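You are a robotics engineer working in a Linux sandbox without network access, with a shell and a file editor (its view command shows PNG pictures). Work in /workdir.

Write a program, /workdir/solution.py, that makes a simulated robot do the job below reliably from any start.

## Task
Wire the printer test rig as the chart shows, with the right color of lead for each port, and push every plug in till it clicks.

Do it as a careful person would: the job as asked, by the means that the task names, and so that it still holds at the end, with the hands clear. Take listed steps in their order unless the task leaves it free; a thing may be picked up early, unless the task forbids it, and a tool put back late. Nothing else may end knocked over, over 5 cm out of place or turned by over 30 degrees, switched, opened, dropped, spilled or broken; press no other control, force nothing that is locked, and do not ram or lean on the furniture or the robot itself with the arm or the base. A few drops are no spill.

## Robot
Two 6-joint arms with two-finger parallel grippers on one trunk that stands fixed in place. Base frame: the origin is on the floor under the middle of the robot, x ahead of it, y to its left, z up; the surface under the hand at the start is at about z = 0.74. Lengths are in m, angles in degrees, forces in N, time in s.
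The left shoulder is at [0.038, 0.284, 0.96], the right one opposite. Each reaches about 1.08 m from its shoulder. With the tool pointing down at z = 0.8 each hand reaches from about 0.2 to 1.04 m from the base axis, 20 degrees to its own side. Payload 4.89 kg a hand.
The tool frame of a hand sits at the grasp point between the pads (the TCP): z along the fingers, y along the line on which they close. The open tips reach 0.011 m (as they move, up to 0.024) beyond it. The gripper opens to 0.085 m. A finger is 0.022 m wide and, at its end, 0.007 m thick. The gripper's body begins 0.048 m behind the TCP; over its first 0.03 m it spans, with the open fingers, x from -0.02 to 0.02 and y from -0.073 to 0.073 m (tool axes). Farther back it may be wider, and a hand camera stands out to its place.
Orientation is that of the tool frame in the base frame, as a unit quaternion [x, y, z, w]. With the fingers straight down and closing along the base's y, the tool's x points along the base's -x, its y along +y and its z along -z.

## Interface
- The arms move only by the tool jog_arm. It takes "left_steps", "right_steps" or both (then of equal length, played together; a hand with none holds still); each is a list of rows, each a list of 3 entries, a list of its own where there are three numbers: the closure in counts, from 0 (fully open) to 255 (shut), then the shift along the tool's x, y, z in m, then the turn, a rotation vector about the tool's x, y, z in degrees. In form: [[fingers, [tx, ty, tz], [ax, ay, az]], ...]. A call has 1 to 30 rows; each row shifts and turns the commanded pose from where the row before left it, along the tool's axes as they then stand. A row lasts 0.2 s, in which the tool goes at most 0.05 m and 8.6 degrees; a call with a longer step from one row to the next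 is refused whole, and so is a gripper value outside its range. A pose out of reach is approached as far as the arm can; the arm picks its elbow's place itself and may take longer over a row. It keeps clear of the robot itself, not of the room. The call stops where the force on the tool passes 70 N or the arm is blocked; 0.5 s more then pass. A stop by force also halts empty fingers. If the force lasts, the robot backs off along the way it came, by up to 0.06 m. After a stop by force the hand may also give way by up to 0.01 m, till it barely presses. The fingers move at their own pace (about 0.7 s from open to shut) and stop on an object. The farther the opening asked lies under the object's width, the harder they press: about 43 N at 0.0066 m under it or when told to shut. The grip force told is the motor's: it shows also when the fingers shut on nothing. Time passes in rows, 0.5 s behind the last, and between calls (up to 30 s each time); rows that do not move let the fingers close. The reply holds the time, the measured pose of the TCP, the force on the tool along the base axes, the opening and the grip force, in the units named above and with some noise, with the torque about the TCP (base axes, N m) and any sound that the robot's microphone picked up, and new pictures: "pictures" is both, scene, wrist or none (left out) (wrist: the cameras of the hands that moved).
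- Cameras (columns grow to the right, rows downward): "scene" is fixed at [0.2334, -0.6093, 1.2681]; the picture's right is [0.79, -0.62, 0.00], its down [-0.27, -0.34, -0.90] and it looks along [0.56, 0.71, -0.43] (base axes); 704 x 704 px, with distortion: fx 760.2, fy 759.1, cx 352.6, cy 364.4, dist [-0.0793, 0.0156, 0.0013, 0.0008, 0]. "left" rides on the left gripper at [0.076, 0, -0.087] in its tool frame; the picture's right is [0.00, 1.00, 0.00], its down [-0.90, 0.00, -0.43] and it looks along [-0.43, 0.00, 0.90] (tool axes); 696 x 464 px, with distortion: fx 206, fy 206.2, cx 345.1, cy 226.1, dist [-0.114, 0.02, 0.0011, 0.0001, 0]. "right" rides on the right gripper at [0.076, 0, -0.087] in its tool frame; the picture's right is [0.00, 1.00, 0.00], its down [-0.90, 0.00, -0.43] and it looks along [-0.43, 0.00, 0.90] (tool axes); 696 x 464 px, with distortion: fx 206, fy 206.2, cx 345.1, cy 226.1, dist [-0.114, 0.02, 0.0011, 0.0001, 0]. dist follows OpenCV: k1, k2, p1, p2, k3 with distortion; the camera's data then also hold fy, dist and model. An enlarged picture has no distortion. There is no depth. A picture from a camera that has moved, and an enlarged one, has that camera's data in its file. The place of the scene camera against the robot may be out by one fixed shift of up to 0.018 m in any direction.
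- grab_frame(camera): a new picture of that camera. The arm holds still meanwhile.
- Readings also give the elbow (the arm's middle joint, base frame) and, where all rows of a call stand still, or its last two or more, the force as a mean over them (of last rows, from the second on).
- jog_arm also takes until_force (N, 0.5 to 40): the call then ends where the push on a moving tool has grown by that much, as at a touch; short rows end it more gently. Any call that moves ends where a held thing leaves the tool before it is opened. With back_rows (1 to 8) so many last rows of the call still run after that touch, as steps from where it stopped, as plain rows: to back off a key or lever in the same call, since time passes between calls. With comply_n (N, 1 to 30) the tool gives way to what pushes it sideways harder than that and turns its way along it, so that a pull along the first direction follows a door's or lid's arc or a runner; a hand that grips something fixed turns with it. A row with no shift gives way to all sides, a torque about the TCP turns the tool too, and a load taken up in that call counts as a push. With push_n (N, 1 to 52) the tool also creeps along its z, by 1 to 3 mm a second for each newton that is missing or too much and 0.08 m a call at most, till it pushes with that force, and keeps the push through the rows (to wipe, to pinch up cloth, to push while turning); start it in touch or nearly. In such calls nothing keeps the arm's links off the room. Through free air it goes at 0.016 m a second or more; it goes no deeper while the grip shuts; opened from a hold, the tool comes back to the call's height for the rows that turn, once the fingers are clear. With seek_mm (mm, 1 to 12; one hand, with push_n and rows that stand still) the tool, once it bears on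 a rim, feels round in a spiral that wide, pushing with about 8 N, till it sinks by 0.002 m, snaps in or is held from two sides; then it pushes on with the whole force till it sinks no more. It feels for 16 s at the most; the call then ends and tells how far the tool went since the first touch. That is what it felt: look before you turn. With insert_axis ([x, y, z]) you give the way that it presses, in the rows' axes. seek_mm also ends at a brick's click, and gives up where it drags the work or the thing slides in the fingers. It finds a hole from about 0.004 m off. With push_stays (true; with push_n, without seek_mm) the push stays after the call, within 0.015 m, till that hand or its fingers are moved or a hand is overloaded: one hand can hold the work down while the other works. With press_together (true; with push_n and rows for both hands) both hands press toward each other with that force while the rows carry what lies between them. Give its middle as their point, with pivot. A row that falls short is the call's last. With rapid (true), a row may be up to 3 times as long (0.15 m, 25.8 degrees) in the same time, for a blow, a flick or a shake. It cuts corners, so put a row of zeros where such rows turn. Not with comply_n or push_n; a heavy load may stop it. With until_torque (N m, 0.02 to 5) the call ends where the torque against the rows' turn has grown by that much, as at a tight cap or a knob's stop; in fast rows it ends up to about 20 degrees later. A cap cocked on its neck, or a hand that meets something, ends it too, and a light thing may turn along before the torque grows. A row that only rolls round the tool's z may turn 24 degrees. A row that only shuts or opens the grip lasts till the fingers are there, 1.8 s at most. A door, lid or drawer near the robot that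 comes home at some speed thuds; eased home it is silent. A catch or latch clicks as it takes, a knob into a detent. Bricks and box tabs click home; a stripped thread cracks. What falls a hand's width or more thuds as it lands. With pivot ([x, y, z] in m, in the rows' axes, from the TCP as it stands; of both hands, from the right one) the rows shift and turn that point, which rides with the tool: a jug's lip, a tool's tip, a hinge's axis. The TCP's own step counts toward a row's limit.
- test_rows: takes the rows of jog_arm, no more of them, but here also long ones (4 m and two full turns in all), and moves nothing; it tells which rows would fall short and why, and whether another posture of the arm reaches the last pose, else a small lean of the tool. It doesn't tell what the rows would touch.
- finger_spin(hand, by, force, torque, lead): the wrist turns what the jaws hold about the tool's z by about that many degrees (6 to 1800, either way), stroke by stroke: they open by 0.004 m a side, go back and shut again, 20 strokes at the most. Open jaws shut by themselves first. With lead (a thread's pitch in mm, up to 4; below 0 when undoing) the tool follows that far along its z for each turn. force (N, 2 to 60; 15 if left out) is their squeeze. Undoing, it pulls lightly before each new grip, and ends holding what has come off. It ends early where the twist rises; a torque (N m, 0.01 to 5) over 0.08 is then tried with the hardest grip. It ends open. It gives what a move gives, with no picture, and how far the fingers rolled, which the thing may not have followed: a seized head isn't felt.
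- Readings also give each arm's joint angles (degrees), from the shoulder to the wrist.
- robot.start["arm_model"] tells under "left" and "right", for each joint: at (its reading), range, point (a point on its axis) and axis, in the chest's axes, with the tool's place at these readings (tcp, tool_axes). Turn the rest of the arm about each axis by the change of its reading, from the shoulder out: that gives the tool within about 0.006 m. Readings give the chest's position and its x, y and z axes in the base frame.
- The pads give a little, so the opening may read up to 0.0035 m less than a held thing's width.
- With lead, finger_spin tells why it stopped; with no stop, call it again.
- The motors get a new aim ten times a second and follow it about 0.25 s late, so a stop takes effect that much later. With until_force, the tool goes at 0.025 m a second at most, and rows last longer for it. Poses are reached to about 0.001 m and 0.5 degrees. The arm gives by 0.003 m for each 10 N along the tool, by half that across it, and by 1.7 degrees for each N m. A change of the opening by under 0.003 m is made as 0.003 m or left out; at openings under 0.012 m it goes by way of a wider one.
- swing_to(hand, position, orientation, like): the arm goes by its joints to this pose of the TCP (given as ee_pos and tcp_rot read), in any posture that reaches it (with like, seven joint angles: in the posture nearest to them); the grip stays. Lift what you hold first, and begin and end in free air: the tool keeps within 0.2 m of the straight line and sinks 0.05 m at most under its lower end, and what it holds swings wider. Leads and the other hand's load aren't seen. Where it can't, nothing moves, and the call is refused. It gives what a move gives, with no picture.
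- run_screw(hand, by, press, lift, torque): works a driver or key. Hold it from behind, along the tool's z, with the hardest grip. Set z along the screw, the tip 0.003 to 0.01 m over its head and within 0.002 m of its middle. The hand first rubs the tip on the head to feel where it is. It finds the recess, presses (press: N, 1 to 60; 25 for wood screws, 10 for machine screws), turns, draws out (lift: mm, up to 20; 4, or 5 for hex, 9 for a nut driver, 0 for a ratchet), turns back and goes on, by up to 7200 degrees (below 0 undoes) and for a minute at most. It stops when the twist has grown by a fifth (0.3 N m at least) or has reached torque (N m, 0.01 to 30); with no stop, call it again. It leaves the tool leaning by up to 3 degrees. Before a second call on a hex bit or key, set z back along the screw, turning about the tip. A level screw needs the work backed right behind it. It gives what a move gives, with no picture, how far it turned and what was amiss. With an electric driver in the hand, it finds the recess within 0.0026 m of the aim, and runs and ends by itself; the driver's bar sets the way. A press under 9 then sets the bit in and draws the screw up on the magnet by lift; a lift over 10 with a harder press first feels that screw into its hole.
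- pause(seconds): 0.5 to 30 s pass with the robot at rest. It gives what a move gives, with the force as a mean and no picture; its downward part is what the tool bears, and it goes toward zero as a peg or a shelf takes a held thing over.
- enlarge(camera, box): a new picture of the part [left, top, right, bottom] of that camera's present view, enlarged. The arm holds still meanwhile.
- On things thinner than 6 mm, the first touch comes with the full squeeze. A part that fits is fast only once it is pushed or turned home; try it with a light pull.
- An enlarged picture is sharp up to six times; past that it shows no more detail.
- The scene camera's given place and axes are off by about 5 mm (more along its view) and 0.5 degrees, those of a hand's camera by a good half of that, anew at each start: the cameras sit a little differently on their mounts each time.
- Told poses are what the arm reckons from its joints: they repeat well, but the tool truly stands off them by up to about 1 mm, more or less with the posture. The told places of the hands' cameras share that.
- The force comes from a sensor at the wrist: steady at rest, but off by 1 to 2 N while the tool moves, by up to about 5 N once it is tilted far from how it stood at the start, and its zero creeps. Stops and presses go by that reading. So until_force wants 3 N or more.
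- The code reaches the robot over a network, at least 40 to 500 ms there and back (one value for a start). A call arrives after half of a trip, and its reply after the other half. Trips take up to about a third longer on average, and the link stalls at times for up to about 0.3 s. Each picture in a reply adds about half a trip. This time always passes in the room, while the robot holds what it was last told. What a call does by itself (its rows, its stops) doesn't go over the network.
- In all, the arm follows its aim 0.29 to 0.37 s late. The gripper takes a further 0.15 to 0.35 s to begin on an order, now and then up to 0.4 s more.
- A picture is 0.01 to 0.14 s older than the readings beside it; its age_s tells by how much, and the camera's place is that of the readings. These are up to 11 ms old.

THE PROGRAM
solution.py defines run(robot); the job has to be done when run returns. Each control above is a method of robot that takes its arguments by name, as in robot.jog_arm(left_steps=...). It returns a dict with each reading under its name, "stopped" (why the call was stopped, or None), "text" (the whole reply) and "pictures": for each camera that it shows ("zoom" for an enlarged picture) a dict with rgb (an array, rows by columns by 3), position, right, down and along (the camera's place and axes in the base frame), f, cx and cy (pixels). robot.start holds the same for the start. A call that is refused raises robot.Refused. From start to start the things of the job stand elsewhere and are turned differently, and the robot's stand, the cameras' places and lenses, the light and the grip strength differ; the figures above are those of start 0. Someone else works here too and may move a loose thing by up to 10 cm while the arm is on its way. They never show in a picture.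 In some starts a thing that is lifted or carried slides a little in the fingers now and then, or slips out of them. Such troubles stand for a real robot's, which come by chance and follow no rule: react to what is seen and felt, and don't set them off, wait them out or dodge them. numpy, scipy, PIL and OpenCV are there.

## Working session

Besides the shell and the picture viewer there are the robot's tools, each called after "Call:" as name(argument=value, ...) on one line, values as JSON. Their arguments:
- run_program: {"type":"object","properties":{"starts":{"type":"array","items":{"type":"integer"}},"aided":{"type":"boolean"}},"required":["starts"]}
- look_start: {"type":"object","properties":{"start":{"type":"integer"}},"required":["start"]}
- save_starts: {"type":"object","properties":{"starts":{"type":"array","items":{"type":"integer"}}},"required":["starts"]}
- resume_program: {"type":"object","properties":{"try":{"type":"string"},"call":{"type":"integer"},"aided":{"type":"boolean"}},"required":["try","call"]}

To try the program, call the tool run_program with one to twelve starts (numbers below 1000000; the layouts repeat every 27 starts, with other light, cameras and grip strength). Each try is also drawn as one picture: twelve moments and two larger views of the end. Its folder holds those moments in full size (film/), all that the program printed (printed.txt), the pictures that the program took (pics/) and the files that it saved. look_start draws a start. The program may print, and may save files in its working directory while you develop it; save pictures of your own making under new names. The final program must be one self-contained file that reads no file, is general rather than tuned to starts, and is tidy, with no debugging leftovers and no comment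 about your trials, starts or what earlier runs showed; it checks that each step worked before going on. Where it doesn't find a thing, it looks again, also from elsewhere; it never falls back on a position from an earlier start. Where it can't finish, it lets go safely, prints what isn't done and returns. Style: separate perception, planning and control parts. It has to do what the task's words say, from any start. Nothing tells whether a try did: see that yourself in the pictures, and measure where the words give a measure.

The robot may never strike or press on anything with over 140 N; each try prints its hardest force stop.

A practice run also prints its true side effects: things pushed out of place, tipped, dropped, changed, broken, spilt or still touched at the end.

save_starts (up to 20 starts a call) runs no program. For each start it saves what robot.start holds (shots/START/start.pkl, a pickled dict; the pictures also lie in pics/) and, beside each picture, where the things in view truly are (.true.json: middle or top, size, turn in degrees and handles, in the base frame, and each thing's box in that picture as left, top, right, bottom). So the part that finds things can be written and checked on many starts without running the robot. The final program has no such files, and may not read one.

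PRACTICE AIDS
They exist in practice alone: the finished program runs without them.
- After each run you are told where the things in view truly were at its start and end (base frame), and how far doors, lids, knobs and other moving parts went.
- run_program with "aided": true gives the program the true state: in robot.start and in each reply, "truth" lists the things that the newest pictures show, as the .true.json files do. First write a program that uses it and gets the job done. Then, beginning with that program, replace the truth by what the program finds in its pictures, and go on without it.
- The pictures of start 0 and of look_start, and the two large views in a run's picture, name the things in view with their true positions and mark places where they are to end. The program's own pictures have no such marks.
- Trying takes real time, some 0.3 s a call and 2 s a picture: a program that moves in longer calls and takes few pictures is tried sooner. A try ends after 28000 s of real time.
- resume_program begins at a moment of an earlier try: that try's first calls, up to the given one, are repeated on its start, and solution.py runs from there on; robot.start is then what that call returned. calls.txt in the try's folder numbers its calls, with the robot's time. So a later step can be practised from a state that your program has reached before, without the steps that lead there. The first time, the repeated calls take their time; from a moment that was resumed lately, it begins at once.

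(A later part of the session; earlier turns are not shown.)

Call:
run_program(starts=[12,13,14,15,16,17,18,19,20,21,22,23])

```text
start 12: the program ran to its end; ended at 657 s after 296 calls; force stops 0; side effects: none; picture: runs/022_start12/film.png
truly, at the start (base frame, m): motor lead middle [0.719, 0.042, 0.743]; motor plug middle [0.746, 0.263, 0.746], turned -12.0 degrees; motor plug middle [0.721, -0.181, 0.746], turned -175.0 degrees; motor lead middle [0.781, 0.054, 0.743]; motor plug middle [0.781, 0.277, 0.746], turned 0.0 degrees; motor plug middle [0.781, -0.17, 0.746], turned 180.0 degrees; motor lead middle [0.693, 0.164, 0.743]; motor plug middle [0.693, 0.388, 0.746], turned 0.0 degrees; motor plug middle [0.693, -0.059, 0.746], turned 180.0 degrees; motor lead middle [0.813, 0.15, 0.743]; motor plug middle [0.829, 0.373, 0.746], turned -4.0 degrees; motor plug middle [0.797, -0.072, 0.746], turned 176.0 degrees; motor lead middle [0.724, 0.081, 0.744]; motor plug middle [0.668, 0.295, 0.746], turned 9.0 degrees; motor plug middle [0.735, -0.133, 0.746], turned 161.0 degrees; servo middle [0.762, -0.31, 0.749], turned -84.0 degrees
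truly, at the end (base frame, m): motor lead middle [0.922, 0.181, 0.915]; motor plug middle [0.877, 0.22, 0.818], turned 90.0 degrees; motor plug middle [0.894, 0.154, 0.8], turned 89.0 degrees; motor lead middle [0.919, 0.196, 0.915]; motor plug middle [0.877, 0.284, 0.818], turned 90.0 degrees; motor plug middle [0.894, 0.122, 0.799], turned 90.0 degrees; motor lead middle [0.913, -0.037, 0.902]; motor plug middle [0.894, 0.091, 0.8], turned 91.0 degrees; motor plug middle [0.878, -0.17, 0.818], turned 90.0 degrees; motor lead middle [0.906, -0.021, 0.918]; motor plug middle [0.895, 0.058, 0.8], turned 90.0 degrees; motor plug middle [0.876, -0.105, 0.818], turned 90.0 degrees; motor lead middle [0.929, -0.008, 0.91]; motor plug middle [0.894, 0.026, 0.8], turned 90.0 degrees; motor plug middle [0.877, -0.04, 0.817], turned 90.0 degrees; servo middle [0.762, -0.31, 0.749], turned -84.0 degrees
All leads are wired.

start 13: the program ran to its end; ended at 546 s after 299 calls; force stops 0; side effects: none; picture: runs/022_start13/film.png
truly, at the start (base frame, m): motor lead middle [0.723, -0.016, 0.743]; motor plug middle [0.723, 0.208, 0.746], turned 0.0 degrees; motor plug middle [0.722, -0.239, 0.746], turned 180.0 degrees; motor lead middle [0.773, -0.033, 0.743]; motor plug middle [0.78, 0.19, 0.746], turned -6.0 degrees; motor plug middle [0.771, -0.256, 0.746], turned 177.0 degrees; motor lead middle [0.68, 0.07, 0.743]; motor plug middle [0.671, 0.293, 0.746], turned 2.0 degrees; motor plug middle [0.688, -0.153, 0.746], turned -178.0 degrees; motor lead middle [0.814, 0.028, 0.743]; motor plug middle [0.795, 0.248, 0.746], turned 19.0 degrees; motor plug middle [0.811, -0.195, 0.746], turned -178.0 degrees; motor lead middle [0.743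, 0.143, 0.743]; motor plug middle [0.727, 0.366, 0.746], turned 4.0 degrees; motor plug middle [0.758, -0.08, 0.746], turned -176.0 degrees; knurled nut middle [0.79, 0.38, 0.747], turned -90.0 degrees
truly, at the end (base frame, m): motor lead middle [0.931, 0.131, 0.91]; motor plug middle [0.877, 0.17, 0.817], turned 90.0 degrees; motor plug middle [0.894, 0.104, 0.799], turned 90.0 degrees; motor lead middle [0.932, 0.151, 0.905]; motor plug middle [0.877, 0.235, 0.817], turned 90.0 degrees; motor plug middle [0.894, 0.072, 0.8], turned 90.0 degrees; motor lead middle [0.915, -0.087, 0.901]; motor plug middle [0.894, 0.04, 0.8], turned 88.0 degrees; motor plug middle [0.877, -0.22, 0.817], turned 90.0 degrees; motor lead middle [0.909, -0.072, 0.917]; motor plug middle [0.894, 0.008, 0.799], turned 90.0 degrees; motor plug middle [0.877, -0.155, 0.817], turned 90.0 degrees; motor lead middle [0.933, -0.059, 0.907]; motor plug middle [0.894, -0.025, 0.8], turned 90.0 degrees; motor plug middle [0.877, -0.09, 0.817], turned 90.0 degrees; servo middle [0.762, -0.36, 0.749], turned -84.0 degrees
All leads are wired.

start 14: the program ran to its end; ended at 759 s after 387 calls; force stops 0; side effects: none; picture: runs/022_start14/film.png
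truly, at the start (base frame, m): motor lead middle [0.669, -0.107, 0.743]; motor plug middle [0.666, 0.116, 0.746], turned 1.0 degrees; motor plug middle [0.671, -0.331, 0.746], turned -179.0 degrees; motor lead middle [0.742, -0.081, 0.743]; motor plug middle [0.741, 0.142, 0.746], turned 0.0 degrees; motor plug middle [0.743, -0.305, 0.746], turned -180.0 degrees; motor lead middle [0.641, 0.011, 0.743]; motor plug middle [0.649, 0.234, 0.746], turned -2.0 degrees; motor plug middle [0.633, -0.213, 0.746], turned 178.0 degrees; motor lead middle [0.762, -0.01, 0.743]; motor plug middle [0.762, 0.213, 0.746], turned 0.0 degrees; motor plug middle [0.762, -0.234, 0.746], turned 180.0 degrees; motor lead middle [0.712, 0.004, 0.743]; motor plug middle [0.723, 0.227, 0.746], turned -3.0 degrees; motor plug middle [0.699, -0.219, 0.746], turned 177.0 degrees; knurled nut middle [0.74, 0.33, 0.747], turned -90.0 degrees
truly, at the end (base frame, m): motor lead middle [0.877, 0.081, 0.912]; motor plug middle [0.827, 0.12, 0.817], turned 90.0 degrees; motor plug middle [0.844, 0.054, 0.8], turned 89.0 degrees; motor lead middle [0.861, 0.099, 0.916]; motor plug middle [0.827, 0.185, 0.817], turned 91.0 degrees; motor plug middle [0.844, 0.022, 0.799], turned 90.0 degrees; motor lead middle [0.873, -0.139, 0.895]; motor plug middle [0.844, -0.01, 0.8], turned 90.0 degrees; motor plug middle [0.827, -0.27, 0.817], turned 90.0 degrees; motor lead middle [0.86, -0.122, 0.917]; motor plug middle [0.844, -0.042, 0.8], turned 90.0 degrees; motor plug middle [0.827, -0.205, 0.818], turned 90.0 degrees; motor lead middle [0.885, -0.103, 0.906]; motor plug middle [0.844, -0.074, 0.8], turned 91.0 degrees; motor plug middle [0.827, -0.14, 0.817], turned 90.0 degrees; servo middle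 [0.712, -0.41, 0.749], turned -84.0 degrees
With the white lead, a move was cut short (stopped in row 6 (left hand): the held thing left the tool; the commanded pose is now the measured one).
With the white lead, a move was cut short (stopped in row 10 (left hand): the held thing left the tool; the commanded pose is now the measured one).
All leads are wired.

start 15: the program ran to its end; ended at 760 s after 385 calls; force stops 0; side effects: none; picture: runs/022_start15/film.png
truly, at the start (base frame, m): motor lead middle [0.679, 0.185, 0.743]; motor plug middle [0.697, 0.407, 0.746], turned -14.0 degrees; motor plug middle [0.673, -0.039, 0.746], turned 177.0 degrees; motor lead middle [0.719, 0.015, 0.743]; motor plug middle [0.729, 0.238, 0.746], turned -3.0 degrees; motor plug middle [0.708, -0.208, 0.746], turned 177.0 degrees; motor lead middle [0.65, 0.07, 0.743]; motor plug middle [0.661, 0.293, 0.746], turned -3.0 degrees; motor plug middle [0.639, -0.153, 0.746], turned 177.0 degrees; motor lead middle [0.749, 0.075, 0.743]; motor plug middle [0.753, 0.299, 0.746], turned -1.0 degrees; motor plug middle [0.745, -0.148, 0.746], turned 179.0 degrees; motor lead middle [0.697, 0.11, 0.743]; motor plug middle [0.703, 0.334, 0.746], turned -2.0 degrees; motor plug middle [0.687, -0.113, 0.746], turned 178.0 degrees; knurled nut middle [0.74, 0.43, 0.747], turned -90.0 degrees
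truly, at the end (base frame, m): motor lead middle [0.874, 0.18, 0.913]; motor plug middle [0.827, 0.22, 0.818], turned 89.0 degrees; motor plug middle [0.844, 0.154, 0.8], turned 89.0 degrees; motor lead middle [0.864, 0.198, 0.915]; motor plug middle [0.827, 0.285, 0.817], turned 90.0 degrees; motor plug middle [0.844, 0.122, 0.799], turned 90.0 degrees; motor lead middle [0.862, -0.039, 0.902]; motor plug middle [0.844, 0.09, 0.8], turned 90.0 degrees; motor plug middle [0.827, -0.17, 0.817], turned 90.0 degrees; motor lead middle [0.857, -0.022, 0.917]; motor plug middle [0.844, 0.058, 0.799], turned 91.0 degrees; motor plug middle [0.827, -0.105, 0.817], turned 90.0 degrees; motor lead middle [0.861, -0.004, 0.919]; motor plug middle [0.844, 0.026, 0.8], turned 90.0 degrees; motor plug middle [0.827, -0.04, 0.818], turned 91.0 degrees; servo middle [0.712, -0.31, 0.749], turned -84.0 degrees
All leads are wired.

start 16: the program ran to its end; ended at 790 s after 363 calls; force stops 0; side effects: none; picture: runs/022_start16/film.png
truly, at the start (base frame, m): motor lead middle [0.674, 0.011, 0.743]; motor plug middle [0.668, 0.235, 0.746], turned 1.0 degrees; motor plug middle [0.681, -0.212, 0.746], turned -178.0 degrees; motor lead middle [0.735, 0.009, 0.743]; motor plug middle [0.71, 0.231, 0.746], turned 10.0 degrees; motor plug middle [0.75, -0.214, 0.746], turned -177.0 degrees; motor lead middle [0.652, 0.142, 0.743]; motor plug middle [0.657, 0.366, 0.746], turned -2.0 degrees; motor plug middle [0.648, -0.082, 0.746], turned 179.0 degrees; motor lead middle [0.761, 0.079, 0.743]; motor plug middle [0.736, 0.298, 0.746], turned 17.0 degrees; motor plug middle [0.758, -0.144, 0.746], turned 180.0 degrees; motor lead middle [0.726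, 0.142, 0.743]; motor plug middle [0.796, 0.353, 0.746], turned -27.0 degrees; motor plug middle [0.692, -0.078, 0.746], turned 173.0 degrees; servo middle [0.712, -0.31, 0.749], turned -84.0 degrees
truly, at the end (base frame, m): motor lead middle [0.877, 0.179, 0.912]; motor plug middle [0.828, 0.22, 0.818], turned 90.0 degrees; motor plug middle [0.844, 0.154, 0.8], turned 89.0 degrees; motor lead middle [0.871, 0.201, 0.912]; motor plug middle [0.827, 0.285, 0.818], turned 90.0 degrees; motor plug middle [0.844, 0.122, 0.8], turned 90.0 degrees; motor lead middle [0.868, -0.039, 0.899]; motor plug middle [0.844, 0.09, 0.8], turned 90.0 degrees; motor plug middle [0.827, -0.17, 0.817], turned 90.0 degrees; motor lead middle [0.868, -0.023, 0.914]; motor plug middle [0.844, 0.058, 0.8], turned 89.0 degrees; motor plug middle [0.827, -0.105, 0.817], turned 90.0 degrees; motor lead middle [0.867, -0.004, 0.917]; motor plug middle [0.844, 0.026, 0.799], turned 90.0 degrees; motor plug middle [0.827, -0.04, 0.818], turned 90.0 degrees; servo middle [0.712, -0.31, 0.749], turned -84.0 degrees
With the blue lead, a move was cut short (stopped in row 5 (right hand): the held thing left the tool; the commanded pose is now the measured one).
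All leads are wired.

start 17: the program ran to its end; ended at 654 s after 323 calls; force stops 0; side effects: none; picture: runs/022_start17/film.png
truly, at the start (base frame, m): motor lead middle [0.712, 0.026, 0.743]; motor plug middle [0.726, 0.249, 0.746], turned -4.0 degrees; motor plug middle [0.696, -0.197, 0.746], turned 174.0 degrees; motor lead middle [0.781, 0.054, 0.743]; motor plug middle [0.781, 0.277, 0.746], turned 0.0 degrees; motor plug middle [0.781, -0.17, 0.746], turned 180.0 degrees; motor lead middle [0.699, 0.118, 0.743]; motor plug middle [0.705, 0.341, 0.746], turned -2.0 degrees; motor plug middle [0.692, -0.105, 0.746], turned 178.0 degrees; motor lead middle [0.798, 0.148, 0.743]; motor plug middle [0.793, 0.371, 0.746], turned 1.0 degrees; motor plug middle [0.801, -0.076, 0.746], turned -179.0 degrees; motor lead middle [0.75, 0.09, 0.743]; motor plug middle [0.75, 0.313, 0.746], turned 0.0 degrees; motor plug middle [0.75, -0.134, 0.746], turned 180.0 degrees; knurled nut middle [0.79, 0.43, 0.747], turned -90.0 degrees
truly, at the end (base frame, m): motor lead middle [0.924, 0.18, 0.914]; motor plug middle [0.877, 0.22, 0.817], turned 90.0 degrees; motor plug middle [0.894, 0.154, 0.8], turned 90.0 degrees; motor lead middle [0.917, 0.199, 0.914]; motor plug middle [0.877, 0.285, 0.817], turned 89.0 degrees; motor plug middle [0.894, 0.122, 0.799], turned 90.0 degrees; motor lead middle [0.904, -0.036, 0.905]; motor plug middle [0.894, 0.09, 0.8], turned 89.0 degrees; motor plug middle [0.877, -0.17, 0.817], turned 90.0 degrees; motor lead middle [0.902, -0.021, 0.919]; motor plug middle [0.894, 0.058, 0.8], turned 90.0 degrees; motor plug middle [0.877, -0.105, 0.817], turned 90.0 degrees; motor lead middle [0.928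, -0.007, 0.911]; motor plug middle [0.894, 0.025, 0.8], turned 90.0 degrees; motor plug middle [0.877, -0.04, 0.817], turned 89.0 degrees; servo middle [0.762, -0.31, 0.749], turned -84.0 degrees
All leads are wired.

start 18: the program ran to its end; ended at 786 s after 405 calls; force stops 0; side effects: none; picture: runs/022_start18/film.png
truly, at the start (base frame, m): motor lead middle [0.733, 0.008, 0.743]; motor plug middle [0.732, 0.231, 0.746], turned 1.0 degrees; motor plug middle [0.732, -0.216, 0.746], turned 180.0 degrees; motor lead middle [0.779, 0.024, 0.743]; motor plug middle [0.772, 0.248, 0.746], turned 2.0 degrees; motor plug middle [0.785, -0.199, 0.746], turned -178.0 degrees; motor lead middle [0.685, 0.03, 0.743]; motor plug middle [0.695, 0.253, 0.746], turned -3.0 degrees; motor plug middle [0.675, -0.193, 0.746], turned 177.0 degrees; motor lead middle [0.812, 0.09, 0.743]; motor plug middle [0.812, 0.313, 0.746], turned 0.0 degrees; motor plug middle [0.812, -0.134, 0.746], turned 180.0 degrees; motor lead middle [0.747, 0.167, 0.743]; motor plug middle [0.735, 0.39, 0.746], turned 3.0 degrees; motor plug middle [0.753, -0.057, 0.746], turned -178.0 degrees; servo middle [0.762, -0.31, 0.749], turned -84.0 degrees
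truly, at the end (base frame, m): motor lead middle [0.924, 0.18, 0.915]; motor plug middle [0.877, 0.22, 0.818], turned 89.0 degrees; motor plug middle [0.895, 0.154, 0.8], turned 90.0 degrees; motor lead middle [0.926, 0.199, 0.909]; motor plug middle [0.877, 0.285, 0.817], turned 90.0 degrees; motor plug middle [0.894, 0.121, 0.8], turned 91.0 degrees; motor lead middle [0.908, -0.038, 0.904]; motor plug middle [0.894, 0.09, 0.8], turned 90.0 degrees; motor plug middle [0.877, -0.17, 0.817], turned 90.0 degrees; motor lead middle [0.909, -0.022, 0.918]; motor plug middle [0.894, 0.058, 0.8], turned 90.0 degrees; motor plug middle [0.877, -0.105, 0.818], turned 90.0 degrees; motor lead middle [0.912, -0.006, 0.919]; motor plug middle [0.894, 0.025, 0.8], turned 91.0 degrees; motor plug middle [0.877, -0.04, 0.817], turned 90.0 degrees; servo middle [0.762, -0.31, 0.749], turned -84.0 degrees
With the yellow lead, a move was cut short (stopped in row 1 (right hand): the held thing left the tool; the commanded pose is now the measured one).
With the red lead, a plug did not click into its socket.
All leads are wired.

start 19: the program ran to its end; ended at 767 s after 399 calls; force stops 0; side effects: none; picture: runs/022_start19/film.png
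truly, at the start (base frame, m): motor lead middle [0.716, -0.032, 0.743]; motor plug middle [0.72, 0.191, 0.746], turned -1.0 degrees; motor plug middle [0.712, -0.256, 0.746], turned 179.0 degrees; motor lead middle [0.78, -0.045, 0.743]; motor plug middle [0.771, 0.177, 0.746], turned 5.0 degrees; motor plug middle [0.777, -0.269, 0.746], turned 176.0 degrees; motor lead middle [0.682, 0.04, 0.743]; motor plug middle [0.69, 0.263, 0.746], turned -2.0 degrees; motor plug middle [0.674, -0.184, 0.746], turned 178.0 degrees; motor lead middle [0.806, 0.1, 0.743]; motor plug middle [0.813, 0.324, 0.746], turned -2.0 degrees; motor plug middle [0.799, -0.123, 0.746], turned 177.0 degrees; motor lead middle [0.771, 0.024, 0.743]; motor plug middle [0.788, 0.245, 0.746], turned 5.0 degrees; motor plug middle [0.758, -0.198, 0.746], turned -175.0 degrees; servo middle [0.762, -0.36, 0.749], turned -84.0 degrees
truly, at the end (base frame, m): motor lead middle [0.928, 0.131, 0.911]; motor plug middle [0.877, 0.17, 0.817], turned 90.0 degrees; motor plug middle [0.894, 0.104, 0.8], turned 90.0 degrees; motor lead middle [0.914, 0.151, 0.915]; motor plug middle [0.877, 0.235, 0.817], turned 90.0 degrees; motor plug middle [0.894, 0.072, 0.799], turned 90.0 degrees; motor lead middle [0.915, -0.088, 0.9]; motor plug middle [0.894, 0.04, 0.8], turned 89.0 degrees; motor plug middle [0.877, -0.22, 0.817], turned 91.0 degrees; motor lead middle [0.916, -0.073, 0.915]; motor plug middle [0.894, 0.008, 0.799], turned 90.0 degrees; motor plug middle [0.878, -0.155, 0.818], turned 90.0 degrees; motor lead middle [0.923, -0.057, 0.914]; motor plug middle [0.894, -0.024, 0.8], turned 91.0 degrees; motor plug middle [0.878, -0.09, 0.818], turned 90.0 degrees; servo middle [0.762, -0.36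, 0.749], turned -84.0 degrees
With the green lead, a move was cut short (stopped in row 15 (right hand): the held thing left the tool; the commanded pose is now the measured one).
All leads are wired.

start 20: the program ran to its end; ended at 542 s after 299 calls; force stops 0; side effects: none; picture: runs/022_start20/film.png
truly, at the start (base frame, m): motor lead middle [0.666, -0.09, 0.743]; motor plug middle [0.66, 0.133, 0.746], turned 2.0 degrees; motor plug middle [0.673, -0.314, 0.746], turned -178.0 degrees; motor lead middle [0.731, -0.046, 0.743]; motor plug middle [0.731, 0.177, 0.746], turned 0.0 degrees; motor plug middle [0.731, -0.27, 0.746], turned 180.0 degrees; motor lead middle [0.637, -0.012, 0.743]; motor plug middle [0.65, 0.211, 0.746], turned -4.0 degrees; motor plug middle [0.622, -0.235, 0.746], turned 176.0 degrees; motor lead middle [0.767, 0.042, 0.743]; motor plug middle [0.778, 0.265, 0.746], turned -3.0 degrees; motor plug middle [0.756, -0.181, 0.746], turned 177.0 degrees; motor lead middle [0.697, 0.026, 0.743]; motor plug middle [0.693, 0.25, 0.746], turned 1.0 degrees; motor plug middle [0.7, -0.197, 0.746], turned -179.0 degrees; servo middle [0.712, -0.41, 0.749], turned -84.0 degrees
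truly, at the end (base frame, m): motor lead middle [0.877, 0.08, 0.911]; motor plug middle [0.827, 0.12, 0.817], turned 89.0 degrees; motor plug middle [0.844, 0.054, 0.8], turned 89.0 degrees; motor lead middle [0.872, 0.1, 0.912]; motor plug middle [0.827, 0.185, 0.817], turned 89.0 degrees; motor plug middle [0.844, 0.022, 0.799], turned 89.0 degrees; motor lead middle [0.867, -0.139, 0.899]; motor plug middle [0.844, -0.01, 0.8], turned 90.0 degrees; motor plug middle [0.827, -0.27, 0.818], turned 90.0 degrees; motor lead middle [0.861, -0.123, 0.917]; motor plug middle [0.844, -0.042, 0.8], turned 90.0 degrees; motor plug middle [0.827, -0.205, 0.817], turned 90.0 degrees; motor lead middle [0.872, -0.106, 0.914]; motor plug middle [0.844, -0.074, 0.8], turned 90.0 degrees; motor plug middle [0.827, -0.14, 0.817], turned 90.0 degrees; servo middle [0.712, -0.41, 0.749], turned -84.0 degrees
All leads are wired.

start 21: the program ran to its end; ended at 519 s after 291 calls; force stops 0; side effects: none; picture: runs/022_start21/film.png
truly, at the start (base frame, m): motor lead middle [0.67, 0.104, 0.743]; motor plug middle [0.669, 0.327, 0.746], turned 0.0 degrees; motor plug middle [0.669, -0.12, 0.746], turned 180.0 degrees; motor lead middle [0.742, 0.056, 0.743]; motor plug middle [0.733, 0.275, 0.746], turned -11.0 degrees; motor plug middle [0.766, -0.163, 0.746], turned 177.0 degrees; motor lead middle [0.693, 0.199, 0.744]; motor plug middle [0.713, 0.419, 0.746], turned -6.0 degrees; motor plug middle [0.63, -0.012, 0.746], turned 159.0 degrees; motor lead middle [0.75, 0.146, 0.744]; motor plug middle [0.763, 0.369, 0.746], turned -2.0 degrees; motor plug middle [0.724, -0.076, 0.746], turned 172.0 degrees; motor lead middle [0.712, 0.127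, 0.743]; motor plug middle [0.719, 0.351, 0.746], turned 1.0 degrees; motor plug middle [0.702, -0.096, 0.746], turned 178.0 degrees; knurled nut middle [0.74, 0.48, 0.747], turned -90.0 degrees
truly, at the end (base frame, m): motor lead middle [0.874, 0.231, 0.913]; motor plug middle [0.827, 0.27, 0.817], turned 90.0 degrees; motor plug middle [0.844, 0.204, 0.8], turned 90.0 degrees; motor lead middle [0.868, 0.252, 0.913]; motor plug middle [0.827, 0.335, 0.817], turned 90.0 degrees; motor plug middle [0.844, 0.172, 0.8], turned 90.0 degrees; motor lead middle [0.861, 0.01, 0.903]; motor plug middle [0.844, 0.139, 0.8], turned 90.0 degrees; motor plug middle [0.827, -0.12, 0.817], turned 90.0 degrees; motor lead middle [0.862, 0.028, 0.916]; motor plug middle [0.844, 0.108, 0.799], turned 90.0 degrees; motor plug middle [0.827, -0.055, 0.817], turned 90.0 degrees; motor lead middle [0.866, 0.044, 0.917]; motor plug middle [0.844, 0.076, 0.799], turned 90.0 degrees; motor plug middle [0.827, 0.01, 0.817], turned 90.0 degrees; servo middle [0.712, -0.26, 0.749], turned -84.0 degrees
All leads are wired.

start 22: the program ran to its end; ended at 723 s after 365 calls; force stops 0; side effects: none; picture: runs/022_start22/film.png
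truly, at the start (base frame, m): motor lead middle [0.666, 0.021, 0.743]; motor plug middle [0.679, 0.244, 0.746], turned -3.0 degrees; motor plug middle [0.651, -0.202, 0.746], turned 176.0 degrees; motor lead middle [0.743, -0.007, 0.743]; motor plug middle [0.739, 0.215, 0.746], turned -2.0 degrees; motor plug middle [0.763, -0.229, 0.746], turned -176.0 degrees; motor lead middle [0.644, 0.08, 0.743]; motor plug middle [0.654, 0.303, 0.746], turned -3.0 degrees; motor plug middle [0.632, -0.144, 0.746], turned 177.0 degrees; motor lead middle [0.762, 0.107, 0.743]; motor plug middle [0.754, 0.33, 0.746], turned 0.0 degrees; motor plug middle [0.739, -0.112, 0.746], turned 166.0 degrees; motor lead middle [0.691, 0.095, 0.743]; motor plug middle [0.689, 0.318, 0.746], turned 3.0 degrees; motor plug middle [0.691, -0.129, 0.746], turned -180.0 degrees; knurled nut middle [0.74, 0.43, 0.747], turned -90.0 degrees
truly, at the end (base frame, m): motor lead middle [0.875, 0.18, 0.913]; motor plug middle [0.827, 0.22, 0.817], turned 90.0 degrees; motor plug middle [0.844, 0.154, 0.8], turned 90.0 degrees; motor lead middle [0.869, 0.202, 0.913]; motor plug middle [0.827, 0.285, 0.817], turned 90.0 degrees; motor plug middle [0.844, 0.122, 0.799], turned 91.0 degrees; motor lead middle [0.86, -0.04, 0.904]; motor plug middle [0.844, 0.089, 0.8], turned 89.0 degrees; motor plug middle [0.827, -0.17, 0.817], turned 90.0 degrees; motor lead middle [0.85, -0.02, 0.919]; motor plug middle [0.844, 0.058, 0.8], turned 91.0 degrees; motor plug middle [0.827, -0.105, 0.818], turned 91.0 degrees; motor lead middle [0.867, -0.005, 0.917]; motor plug middle [0.844, 0.025, 0.8], turned 91.0 degrees; motor plug middle [0.827, -0.04, 0.817], turned 90.0 degrees; servo middle [0.712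, -0.31, 0.749], turned -84.0 degrees
All leads are wired.

start 23: the program ran to its end; ended at 563 s after 299 calls; force stops 0; side effects: none; picture: runs/022_start23/film.png
truly, at the start (base frame, m): motor lead middle [0.688, -0.165, 0.743]; motor plug middle [0.69, 0.058, 0.746], turned -3.0 degrees; motor plug middle [0.695, -0.388, 0.746], turned -178.0 degrees; motor lead middle [0.734, -0.158, 0.743]; motor plug middle [0.721, 0.065, 0.746], turned 3.0 degrees; motor plug middle [0.746, -0.382, 0.746], turned -177.0 degrees; motor lead middle [0.649, 0.011, 0.743]; motor plug middle [0.656, 0.235, 0.746], turned -2.0 degrees; motor plug middle [0.641, -0.212, 0.746], turned 178.0 degrees; motor lead middle [0.748, -0.065, 0.743]; motor plug middle [0.741, 0.159, 0.746], turned 2.0 degrees; motor plug middle [0.754, -0.288, 0.746], turned -178.0 degrees; motor lead middle [0.663, -0.085, 0.743]; motor plug middle [0.68, 0.138, 0.746], turned -5.0 degrees; motor plug middle [0.647, -0.308, 0.746], turned 176.0 degrees; servo middle [0.712, -0.46, 0.749], turned -84.0 degrees
truly, at the end (base frame, m): motor lead middle [0.873, 0.029, 0.914]; motor plug middle [0.827, 0.07, 0.817], turned 90.0 degrees; motor plug middle [0.844, 0.004, 0.8], turned 90.0 degrees; motor lead middle [0.869, 0.05, 0.914]; motor plug middle [0.827, 0.135, 0.817], turned 89.0 degrees; motor plug middle [0.844, -0.028, 0.799], turned 90.0 degrees; motor lead middle [0.861, -0.186, 0.902]; motor plug middle [0.844, -0.06, 0.8], turned 89.0 degrees; motor plug middle [0.827, -0.32, 0.818], turned 89.0 degrees; motor lead middle [0.856, -0.17, 0.917]; motor plug middle [0.844, -0.092, 0.799], turned 89.0 degrees; motor plug middle [0.826, -0.255, 0.818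], turned 90.0 degrees; motor lead middle [0.875, -0.155, 0.913]; motor plug middle [0.844, -0.124, 0.8], turned 89.0 degrees; motor plug middle [0.827, -0.19, 0.817], turned 90.0 degrees; servo middle [0.712, -0.46, 0.749], turned -84.0 degrees
All leads are wired.
```

```bash
cd /workdir && ls && wc -l src/*.py && cat build.py
```

```text
ba.py
build.py
ca.py
cal0.npy
dv.py
ed.py
ev.py
f_held_edges.py
grab.py
hg.py
hov.py
ik.py
inh.py
inhset.py
ins.py
lib0.py
lib1.py
meas.py
mkres.py
mont.py
pics
rb.py
runs
seq.py
shots
slips.py
sol.py
solution.py
src
src_v1
src_v2
src_v3
start0
sv.py
t1.py
t2.py
t20.py
t21.py
t22.py
t3.py
t4.py
t5.py
t6.py
t7.py
t8.py
t9.py
tr.py
tri.py
v
   91 src/a_geom.py
  103 src/b_view.py
   74 src/c_rig.py
  168 src/d_chart.py
  147 src/e_table.py
   80 src/f_hanging.py
  194 src/h_plan.py
  141 src/m_arms.py
  121 src/n_scout.py
  292 src/o_hands.py
  162 src/p_job.py
   68 src/z_dev.py
   57 src/z_force.py
   28 src/z_hang.py
   16 src/z_probe.py
   24 src/z_survey.py
 1766 total
import glob,sys
s=''.join(open(f).read() for f in sorted(glob.glob('/workdir/src/[a-y]_*.py'))).rstrip()+'\n'
open('/workdir/sol.py','w').write(s)
if len(sys.argv)>1:
    extra=''.join(open('/workdir/src/'+f).read() for f in sys.argv[1:] if f!='clean')
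    open('/workdir/solution.py','w').write(s+extra)
```

```bash
cd /workdir && cat src/a_geom.py src/b_view.py src/c_rig.py
```

```text
"""Wires the printer test rig as its chart shows.

The hand cameras find the rig, read the chart and find the leads. Each lead is
taken by both plugs, one in each hand, and the plugs are pushed home in turn.
Lengths are in m, forces in N, angles in degrees; poses are 4 x 4 matrices.
"""
from dataclasses import dataclass

import cv2
import numpy as np
from scipy.optimize import least_squares, linear_sum_assignment, minimize
from scipy.spatial.transform import Rotation

# ----------------------------------------------------------------------------
# Geometry and the shapes of the parts
# ----------------------------------------------------------------------------

HANDS = ("left", "right")
SIDE = {"left": 1, "right": -1}
OTHER = {"left": "right", "right": "left"}
X, Y, Z = np.eye(3)
TOOL_DOWN = np.diag([-1.0, 1.0, -1.0])
POINTING_DOWN = np.stack([-Z, -Y, -X], 1)
TABLE_HEIGHT = 0.74

# The rig's frame lies on the table under the middle port, x towards its back.
SOCKETS = np.array([[0.0, y, 0.048] for y in (0.064, 0.032, 0.0, -0.032, -0.064)]
                   + [[-0.017, y, 0.066] for y in (0.195, 0.130, -0.130, -0.195, -0.260)])
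PORTS, DEVICES = range(5), range(5, 10)
SOCKET_SIZE, SOCKET_HOLE = (0.013, 0.020), (0.0066, 0.0136)
RIG_BLOCKS = ([(-0.059, 0.045, -0.294, 0.229, 0.012), (-0.038, 0.032, -0.084, 0.084, 0.036)]
              + [(-0.030, 0.030, y - 0.022, y + 0.022, 0.054) for y in SOCKETS[5:, 1]]
              + [(x - 0.007, x + 0.007, y - 0.010, y + 0.010, z) for x, y, z in SOCKETS])

# A plug's frame lies in the middle of its body's front, x towards the tip, z out of a flat side.
PLUG_LENGTH, PLUG_WIDTH, PLUG_THICKNESS = 0.024, 0.016, 0.012
TONGUE_LENGTH, TONGUE_WIDTH, TONGUE_THICKNESS = 0.009, 0.0125, 0.006
CORD_WIDTH, CORD_LENGTH = 0.0045, 0.41


def frame(axes=np.eye(3), origin=(0.0, 0.0, 0.0)):
    pose = np.eye(4)
    pose[:3, :3], pose[:3, 3] = axes, origin
    return pose


def turn(axis, degrees):
    return Rotation.from_rotvec(np.asarray(axis) * degrees, degrees=True).as_matrix()


def turn_vector(axes):
    return Rotation.from_matrix(axes).as_rotvec(degrees=True)


def nudge(values):
    """The pose for a shift and a rotation vector (radians), given as six numbers."""
    return frame(Rotation.from_rotvec(values[3:6]).as_matrix(), values[:3])


def shifted(pose, shift):
    return frame(pose[:3, :3], pose[:3, 3] + shift)


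def place(pose, points):
    return np.asarray(points, float) @ pose[:3, :3].T + pose[:3, 3]


def inverse(pose):
    return np.linalg.inv(pose)


def distance(a, b):
    return float(np.linalg.norm(a[:3, 3] - b[:3, 3]))


def heading(pose):
    return float(np.degrees(np.arctan2(pose[1, 0], pose[0, 0])))


def wrapped(degrees):
    return (degrees + 180) % 360 - 180


def corners(xs, ys, zs):
    return np.array([[x, y, z] for x in xs for y in ys for z in zs], float)


def tool_axes(yaw=0.0, tilt=0.0):
    """Fingers down, then tilted forward, then turned about the vertical."""
    return turn(Z, yaw) @ turn(Y, -tilt) @ TOOL_DOWN


# ----------------------------------------------------------------------------
# Perception: pictures
# ----------------------------------------------------------------------------

HUES = {"red": 355, "yellow": 52, "green": 135, "blue": 222}
COLOURS = (*HUES, "white")


def camera_pose(picture):
    return frame(np.stack([picture[k] for k in ("right", "down", "along")], 1), picture["position"])


class Grid:
    """A raster on a plane: rows run along the plane's x, columns along its y."""

    def __init__(self, plane, xs, ys, step):
        self.plane, self.step = plane, step
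        self.low = np.array([xs[0], ys[0]])
        self.shape = (int(round((xs[1] - xs[0]) / step)) + 1, int(round((ys[1] - ys[0]) / step)) + 1)

    def points(self, cells):
        flat = np.asarray(cells, float) * self.step + self.low
        return place(self.plane, np.concatenate([flat, np.zeros_like(flat[..., :1])], -1))

    def cells(self, points):
        return (place(inverse(self.plane), points)[..., :2] - self.low) / self.step

    def outline(self):
        return self.points(corners((0, self.shape[0] - 1), (0, self.shape[1] - 1), (0,))[:, :2])

    def fill(self, image, points, value):
        hull = cv2.convexHull(np.round(self.cells(points)[:, ::-1]).astype(np.int32))
        cv2.fillConvexPoly(image, hull, value)


class View:
    """An undistorted picture; mount is the camera's true pose against its told one."""

    def __init__(self, picture, mount):
        self.rgb = np.ascontiguousarray(picture["rgb"])
        self.lens = np.array([[picture["f"], 0, picture["cx"]], [0, picture["f"], picture["cy"]], [0, 0, 1.0]])
        self.told, self.mount = camera_pose(picture), mount

    @property
    def pose(self):
        return self.told @ self.mount

    def project(self, points, mount=None):
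        pose = self.pose if mount is None else self.told @ mount
        rays = place(inverse(pose), points) @ self.lens.T
        return rays[..., :2] / np.maximum(rays[..., 2:], 1e-6)

    def rays(self, pixels):
        pixels = np.asarray(pixels, float)
        rays = np.concatenate([pixels, np.ones_like(pixels[..., :1])], -1) @ np.linalg.inv(self.lens).T
        return rays @ self.pose[:3, :3].T

    def shows(self, points, margin=2):
        pixels = self.project(points)
        return bool(np.all(pixels > margin) and np.all(pixels < np.array(self.rgb.shape[1::-1]) - margin))

    def rectify(self, grid):
        """The picture as it lies on the grid's plane, and where it covers the grid."""
        local = inverse(self.pose) @ grid.plane
        warp = self.lens @ np.stack([local[:3, 1] * grid.step, local[:3, 0] * grid.step,
                                     place(local, [*grid.low, 0.0])], 1)
        flags = cv2.INTER_LINEAR | cv2.WARP_INVERSE_MAP
        image = cv2.warpPerspective(self.rgb, warp, grid.shape[::-1], flags=flags, borderMode=cv2.BORDER_REPLICATE)
        seen = cv2.warpPerspective(np.full(self.rgb.shape[:2], 255, np.uint8), warp, grid.shape[::-1], flags=flags)
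        return image, seen == 255


def grey(rgb):
    return cv2.cvtColor(rgb, cv2.COLOR_RGB2GRAY).astype(np.float32)


def disc(size):
    size = int(round(size)) | 1
    return cv2.getStructuringElement(cv2.MORPH_ELLIPSE, (size, size))


def ramp(values, low, high):
    return np.clip((values - low) / (high - low), 0, 1)


def tints(balanced):
    """How well each pixel of a white-balanced image fits each hue, from 0 to 1."""
    hue, saturation, value = cv2.split(cv2.cvtColor(balanced.astype(np.float32), cv2.COLOR_RGB2HSV))
    vivid = ramp(saturation, 0.2, 0.4) * ramp(value, 0.1, 0.2)
    return {name: vivid * ramp(np.abs(wrapped(hue - middle)), 30, 18) for name, middle in HUES.items()}


def peak(scores):
    """The highest score and its (row, column), to a fraction of a cell."""
    spot = np.array(np.unravel_index(np.argmax(scores), scores.shape))
    fine = spot.astype(float)
    for axis, step in enumerate(np.eye(2, dtype=int)):
        if 0 < spot[axis] < scores.shape[axis] - 1:
            a, b, c = (float(scores[tuple(spot + k * step)]) for k in (-1, 0, 1))
            fine[axis] += 0.5 * (a - c) / min(a - 2 * b + c, -1e-9)
    return float(scores[tuple(spot)]), fine


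# ----------------------------------------------------------------------------
# Perception: the rig
# ----------------------------------------------------------------------------

def socket_scores(view, grid):
    """For each cell, how much it looks like the middle of an empty socket's top."""
    half = (np.array(SOCKET_SIZE) / 2 / grid.step).astype(int) - 1
    along_x, along_y = (ramp(np.abs(np.arange(-n, n + 1)) * grid.step, hole / 2 + 0.0005, hole / 2 - 0.0005)
                        for n, hole in zip(half, SOCKET_HOLE))
    pattern = (1 - np.outer(along_x, along_y)).astype(np.float32)
    image, seen = view.rectify(grid)
    scores = cv2.matchTemplate(grey(image), pattern, cv2.TM_CCOEFF_NORMED)
    scores = np.pad(np.nan_to_num(scores), [(n, n) for n in half])
    return scores * cv2.erode(seen.astype(np.uint8), np.ones(pattern.shape, np.uint8))


def find_rig(views):
    """The rig's rough pose, by a vote of all that looks like a socket; None if it isn't in view."""
    pool, votes = 4, {}
    for height in set(SOCKETS[:, 2]):
        grid = Grid(frame(origin=Z * (TABLE_HEIGHT + height)), (0.5, 1.15), (-0.6, 0.6), 0.0008)
        scores = np.max([socket_scores(view, grid) for view in views], 0)
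        scores = cv2.dilate(ramp(scores, 0.5, 0.8).astype(np.float32), disc(11))
        votes[height] = cv2.blur(scores, (7, 7))[::pool, ::pool]
    best = (0.0, None)
    for yaw in np.arange(-20, 20.1, 1.0):
        total = 0
        for (x, y, _), height in zip(SOCKETS @ turn(Z, yaw).T, SOCKETS[:, 2]):
            shift = np.array([[1, 0, -y / grid.step / pool], [0, 1, -x / grid.step / pool]])
            total = total + cv2.warpAffine(votes[height], shift, votes[height].shape[::-1])
        score, cell = peak(total)
        if score > best[0]:
            best = (score, frame(turn(Z, yaw), [*grid.points(cell * pool)[:2], TABLE_HEIGHT]))
    return best[1] if best[0] > 6.0 else None


def sight_sockets(view, rig, reach):
    """The empty sockets that a view shows near where they should be, as (view, index, pixel)."""
    sights = []
    for index, socket in enumerate(SOCKETS):
        top = rig @ frame(origin=socket)
        if view.shows([top[:3, 3]]):
            span = [(-size / 2 - reach, size / 2 + reach) for size in SOCKET_SIZE]
            grid = Grid(top, *span, 0.00025)
            score, cell = peak(socket_scores(view, grid))
            if score > 0.75:
                sights.append((view, index, view.project(grid.points(cell))))
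    return sights


def calibrate(views, rig):
    """Fits the camera's mount and the rig's pose to one hand's views: (mount, rig), or None."""
    def unpack(values):
        return nudge(values), rig @ frame(turn(Z, np.degrees(values[9])), values[6:9])

    def misses(values):
        mount, pose = unpack(values)
        points = place(pose, SOCKETS)
        errors = [(view.project(points[index], mount) - pixel) / view.lens[0, 0]
                  * np.linalg.norm(points[index] - view.told[:3, 3]) / 0.0002 for view, index, pixel in sights]
        return np.concatenate(errors + [values[:3] / 0.003, values[3:6] / 0.006, values[8:9] / 0.002])

    values = np.zeros(10)
    for reach in (0.010, 0.003):
        sights = [sight for view in views for sight in sight_sockets(view, unpack(values)[1], reach)]
        if len(sights) < 12:
            return None
        fit = least_squares(misses, values, loss="soft_l1", x_scale=0.001)
        values = fit.x
        for view in views:
            view.mount = unpack(values)[0]
    return unpack(values) if np.median(np.abs(fit.fun)) < 2.5 else None
```

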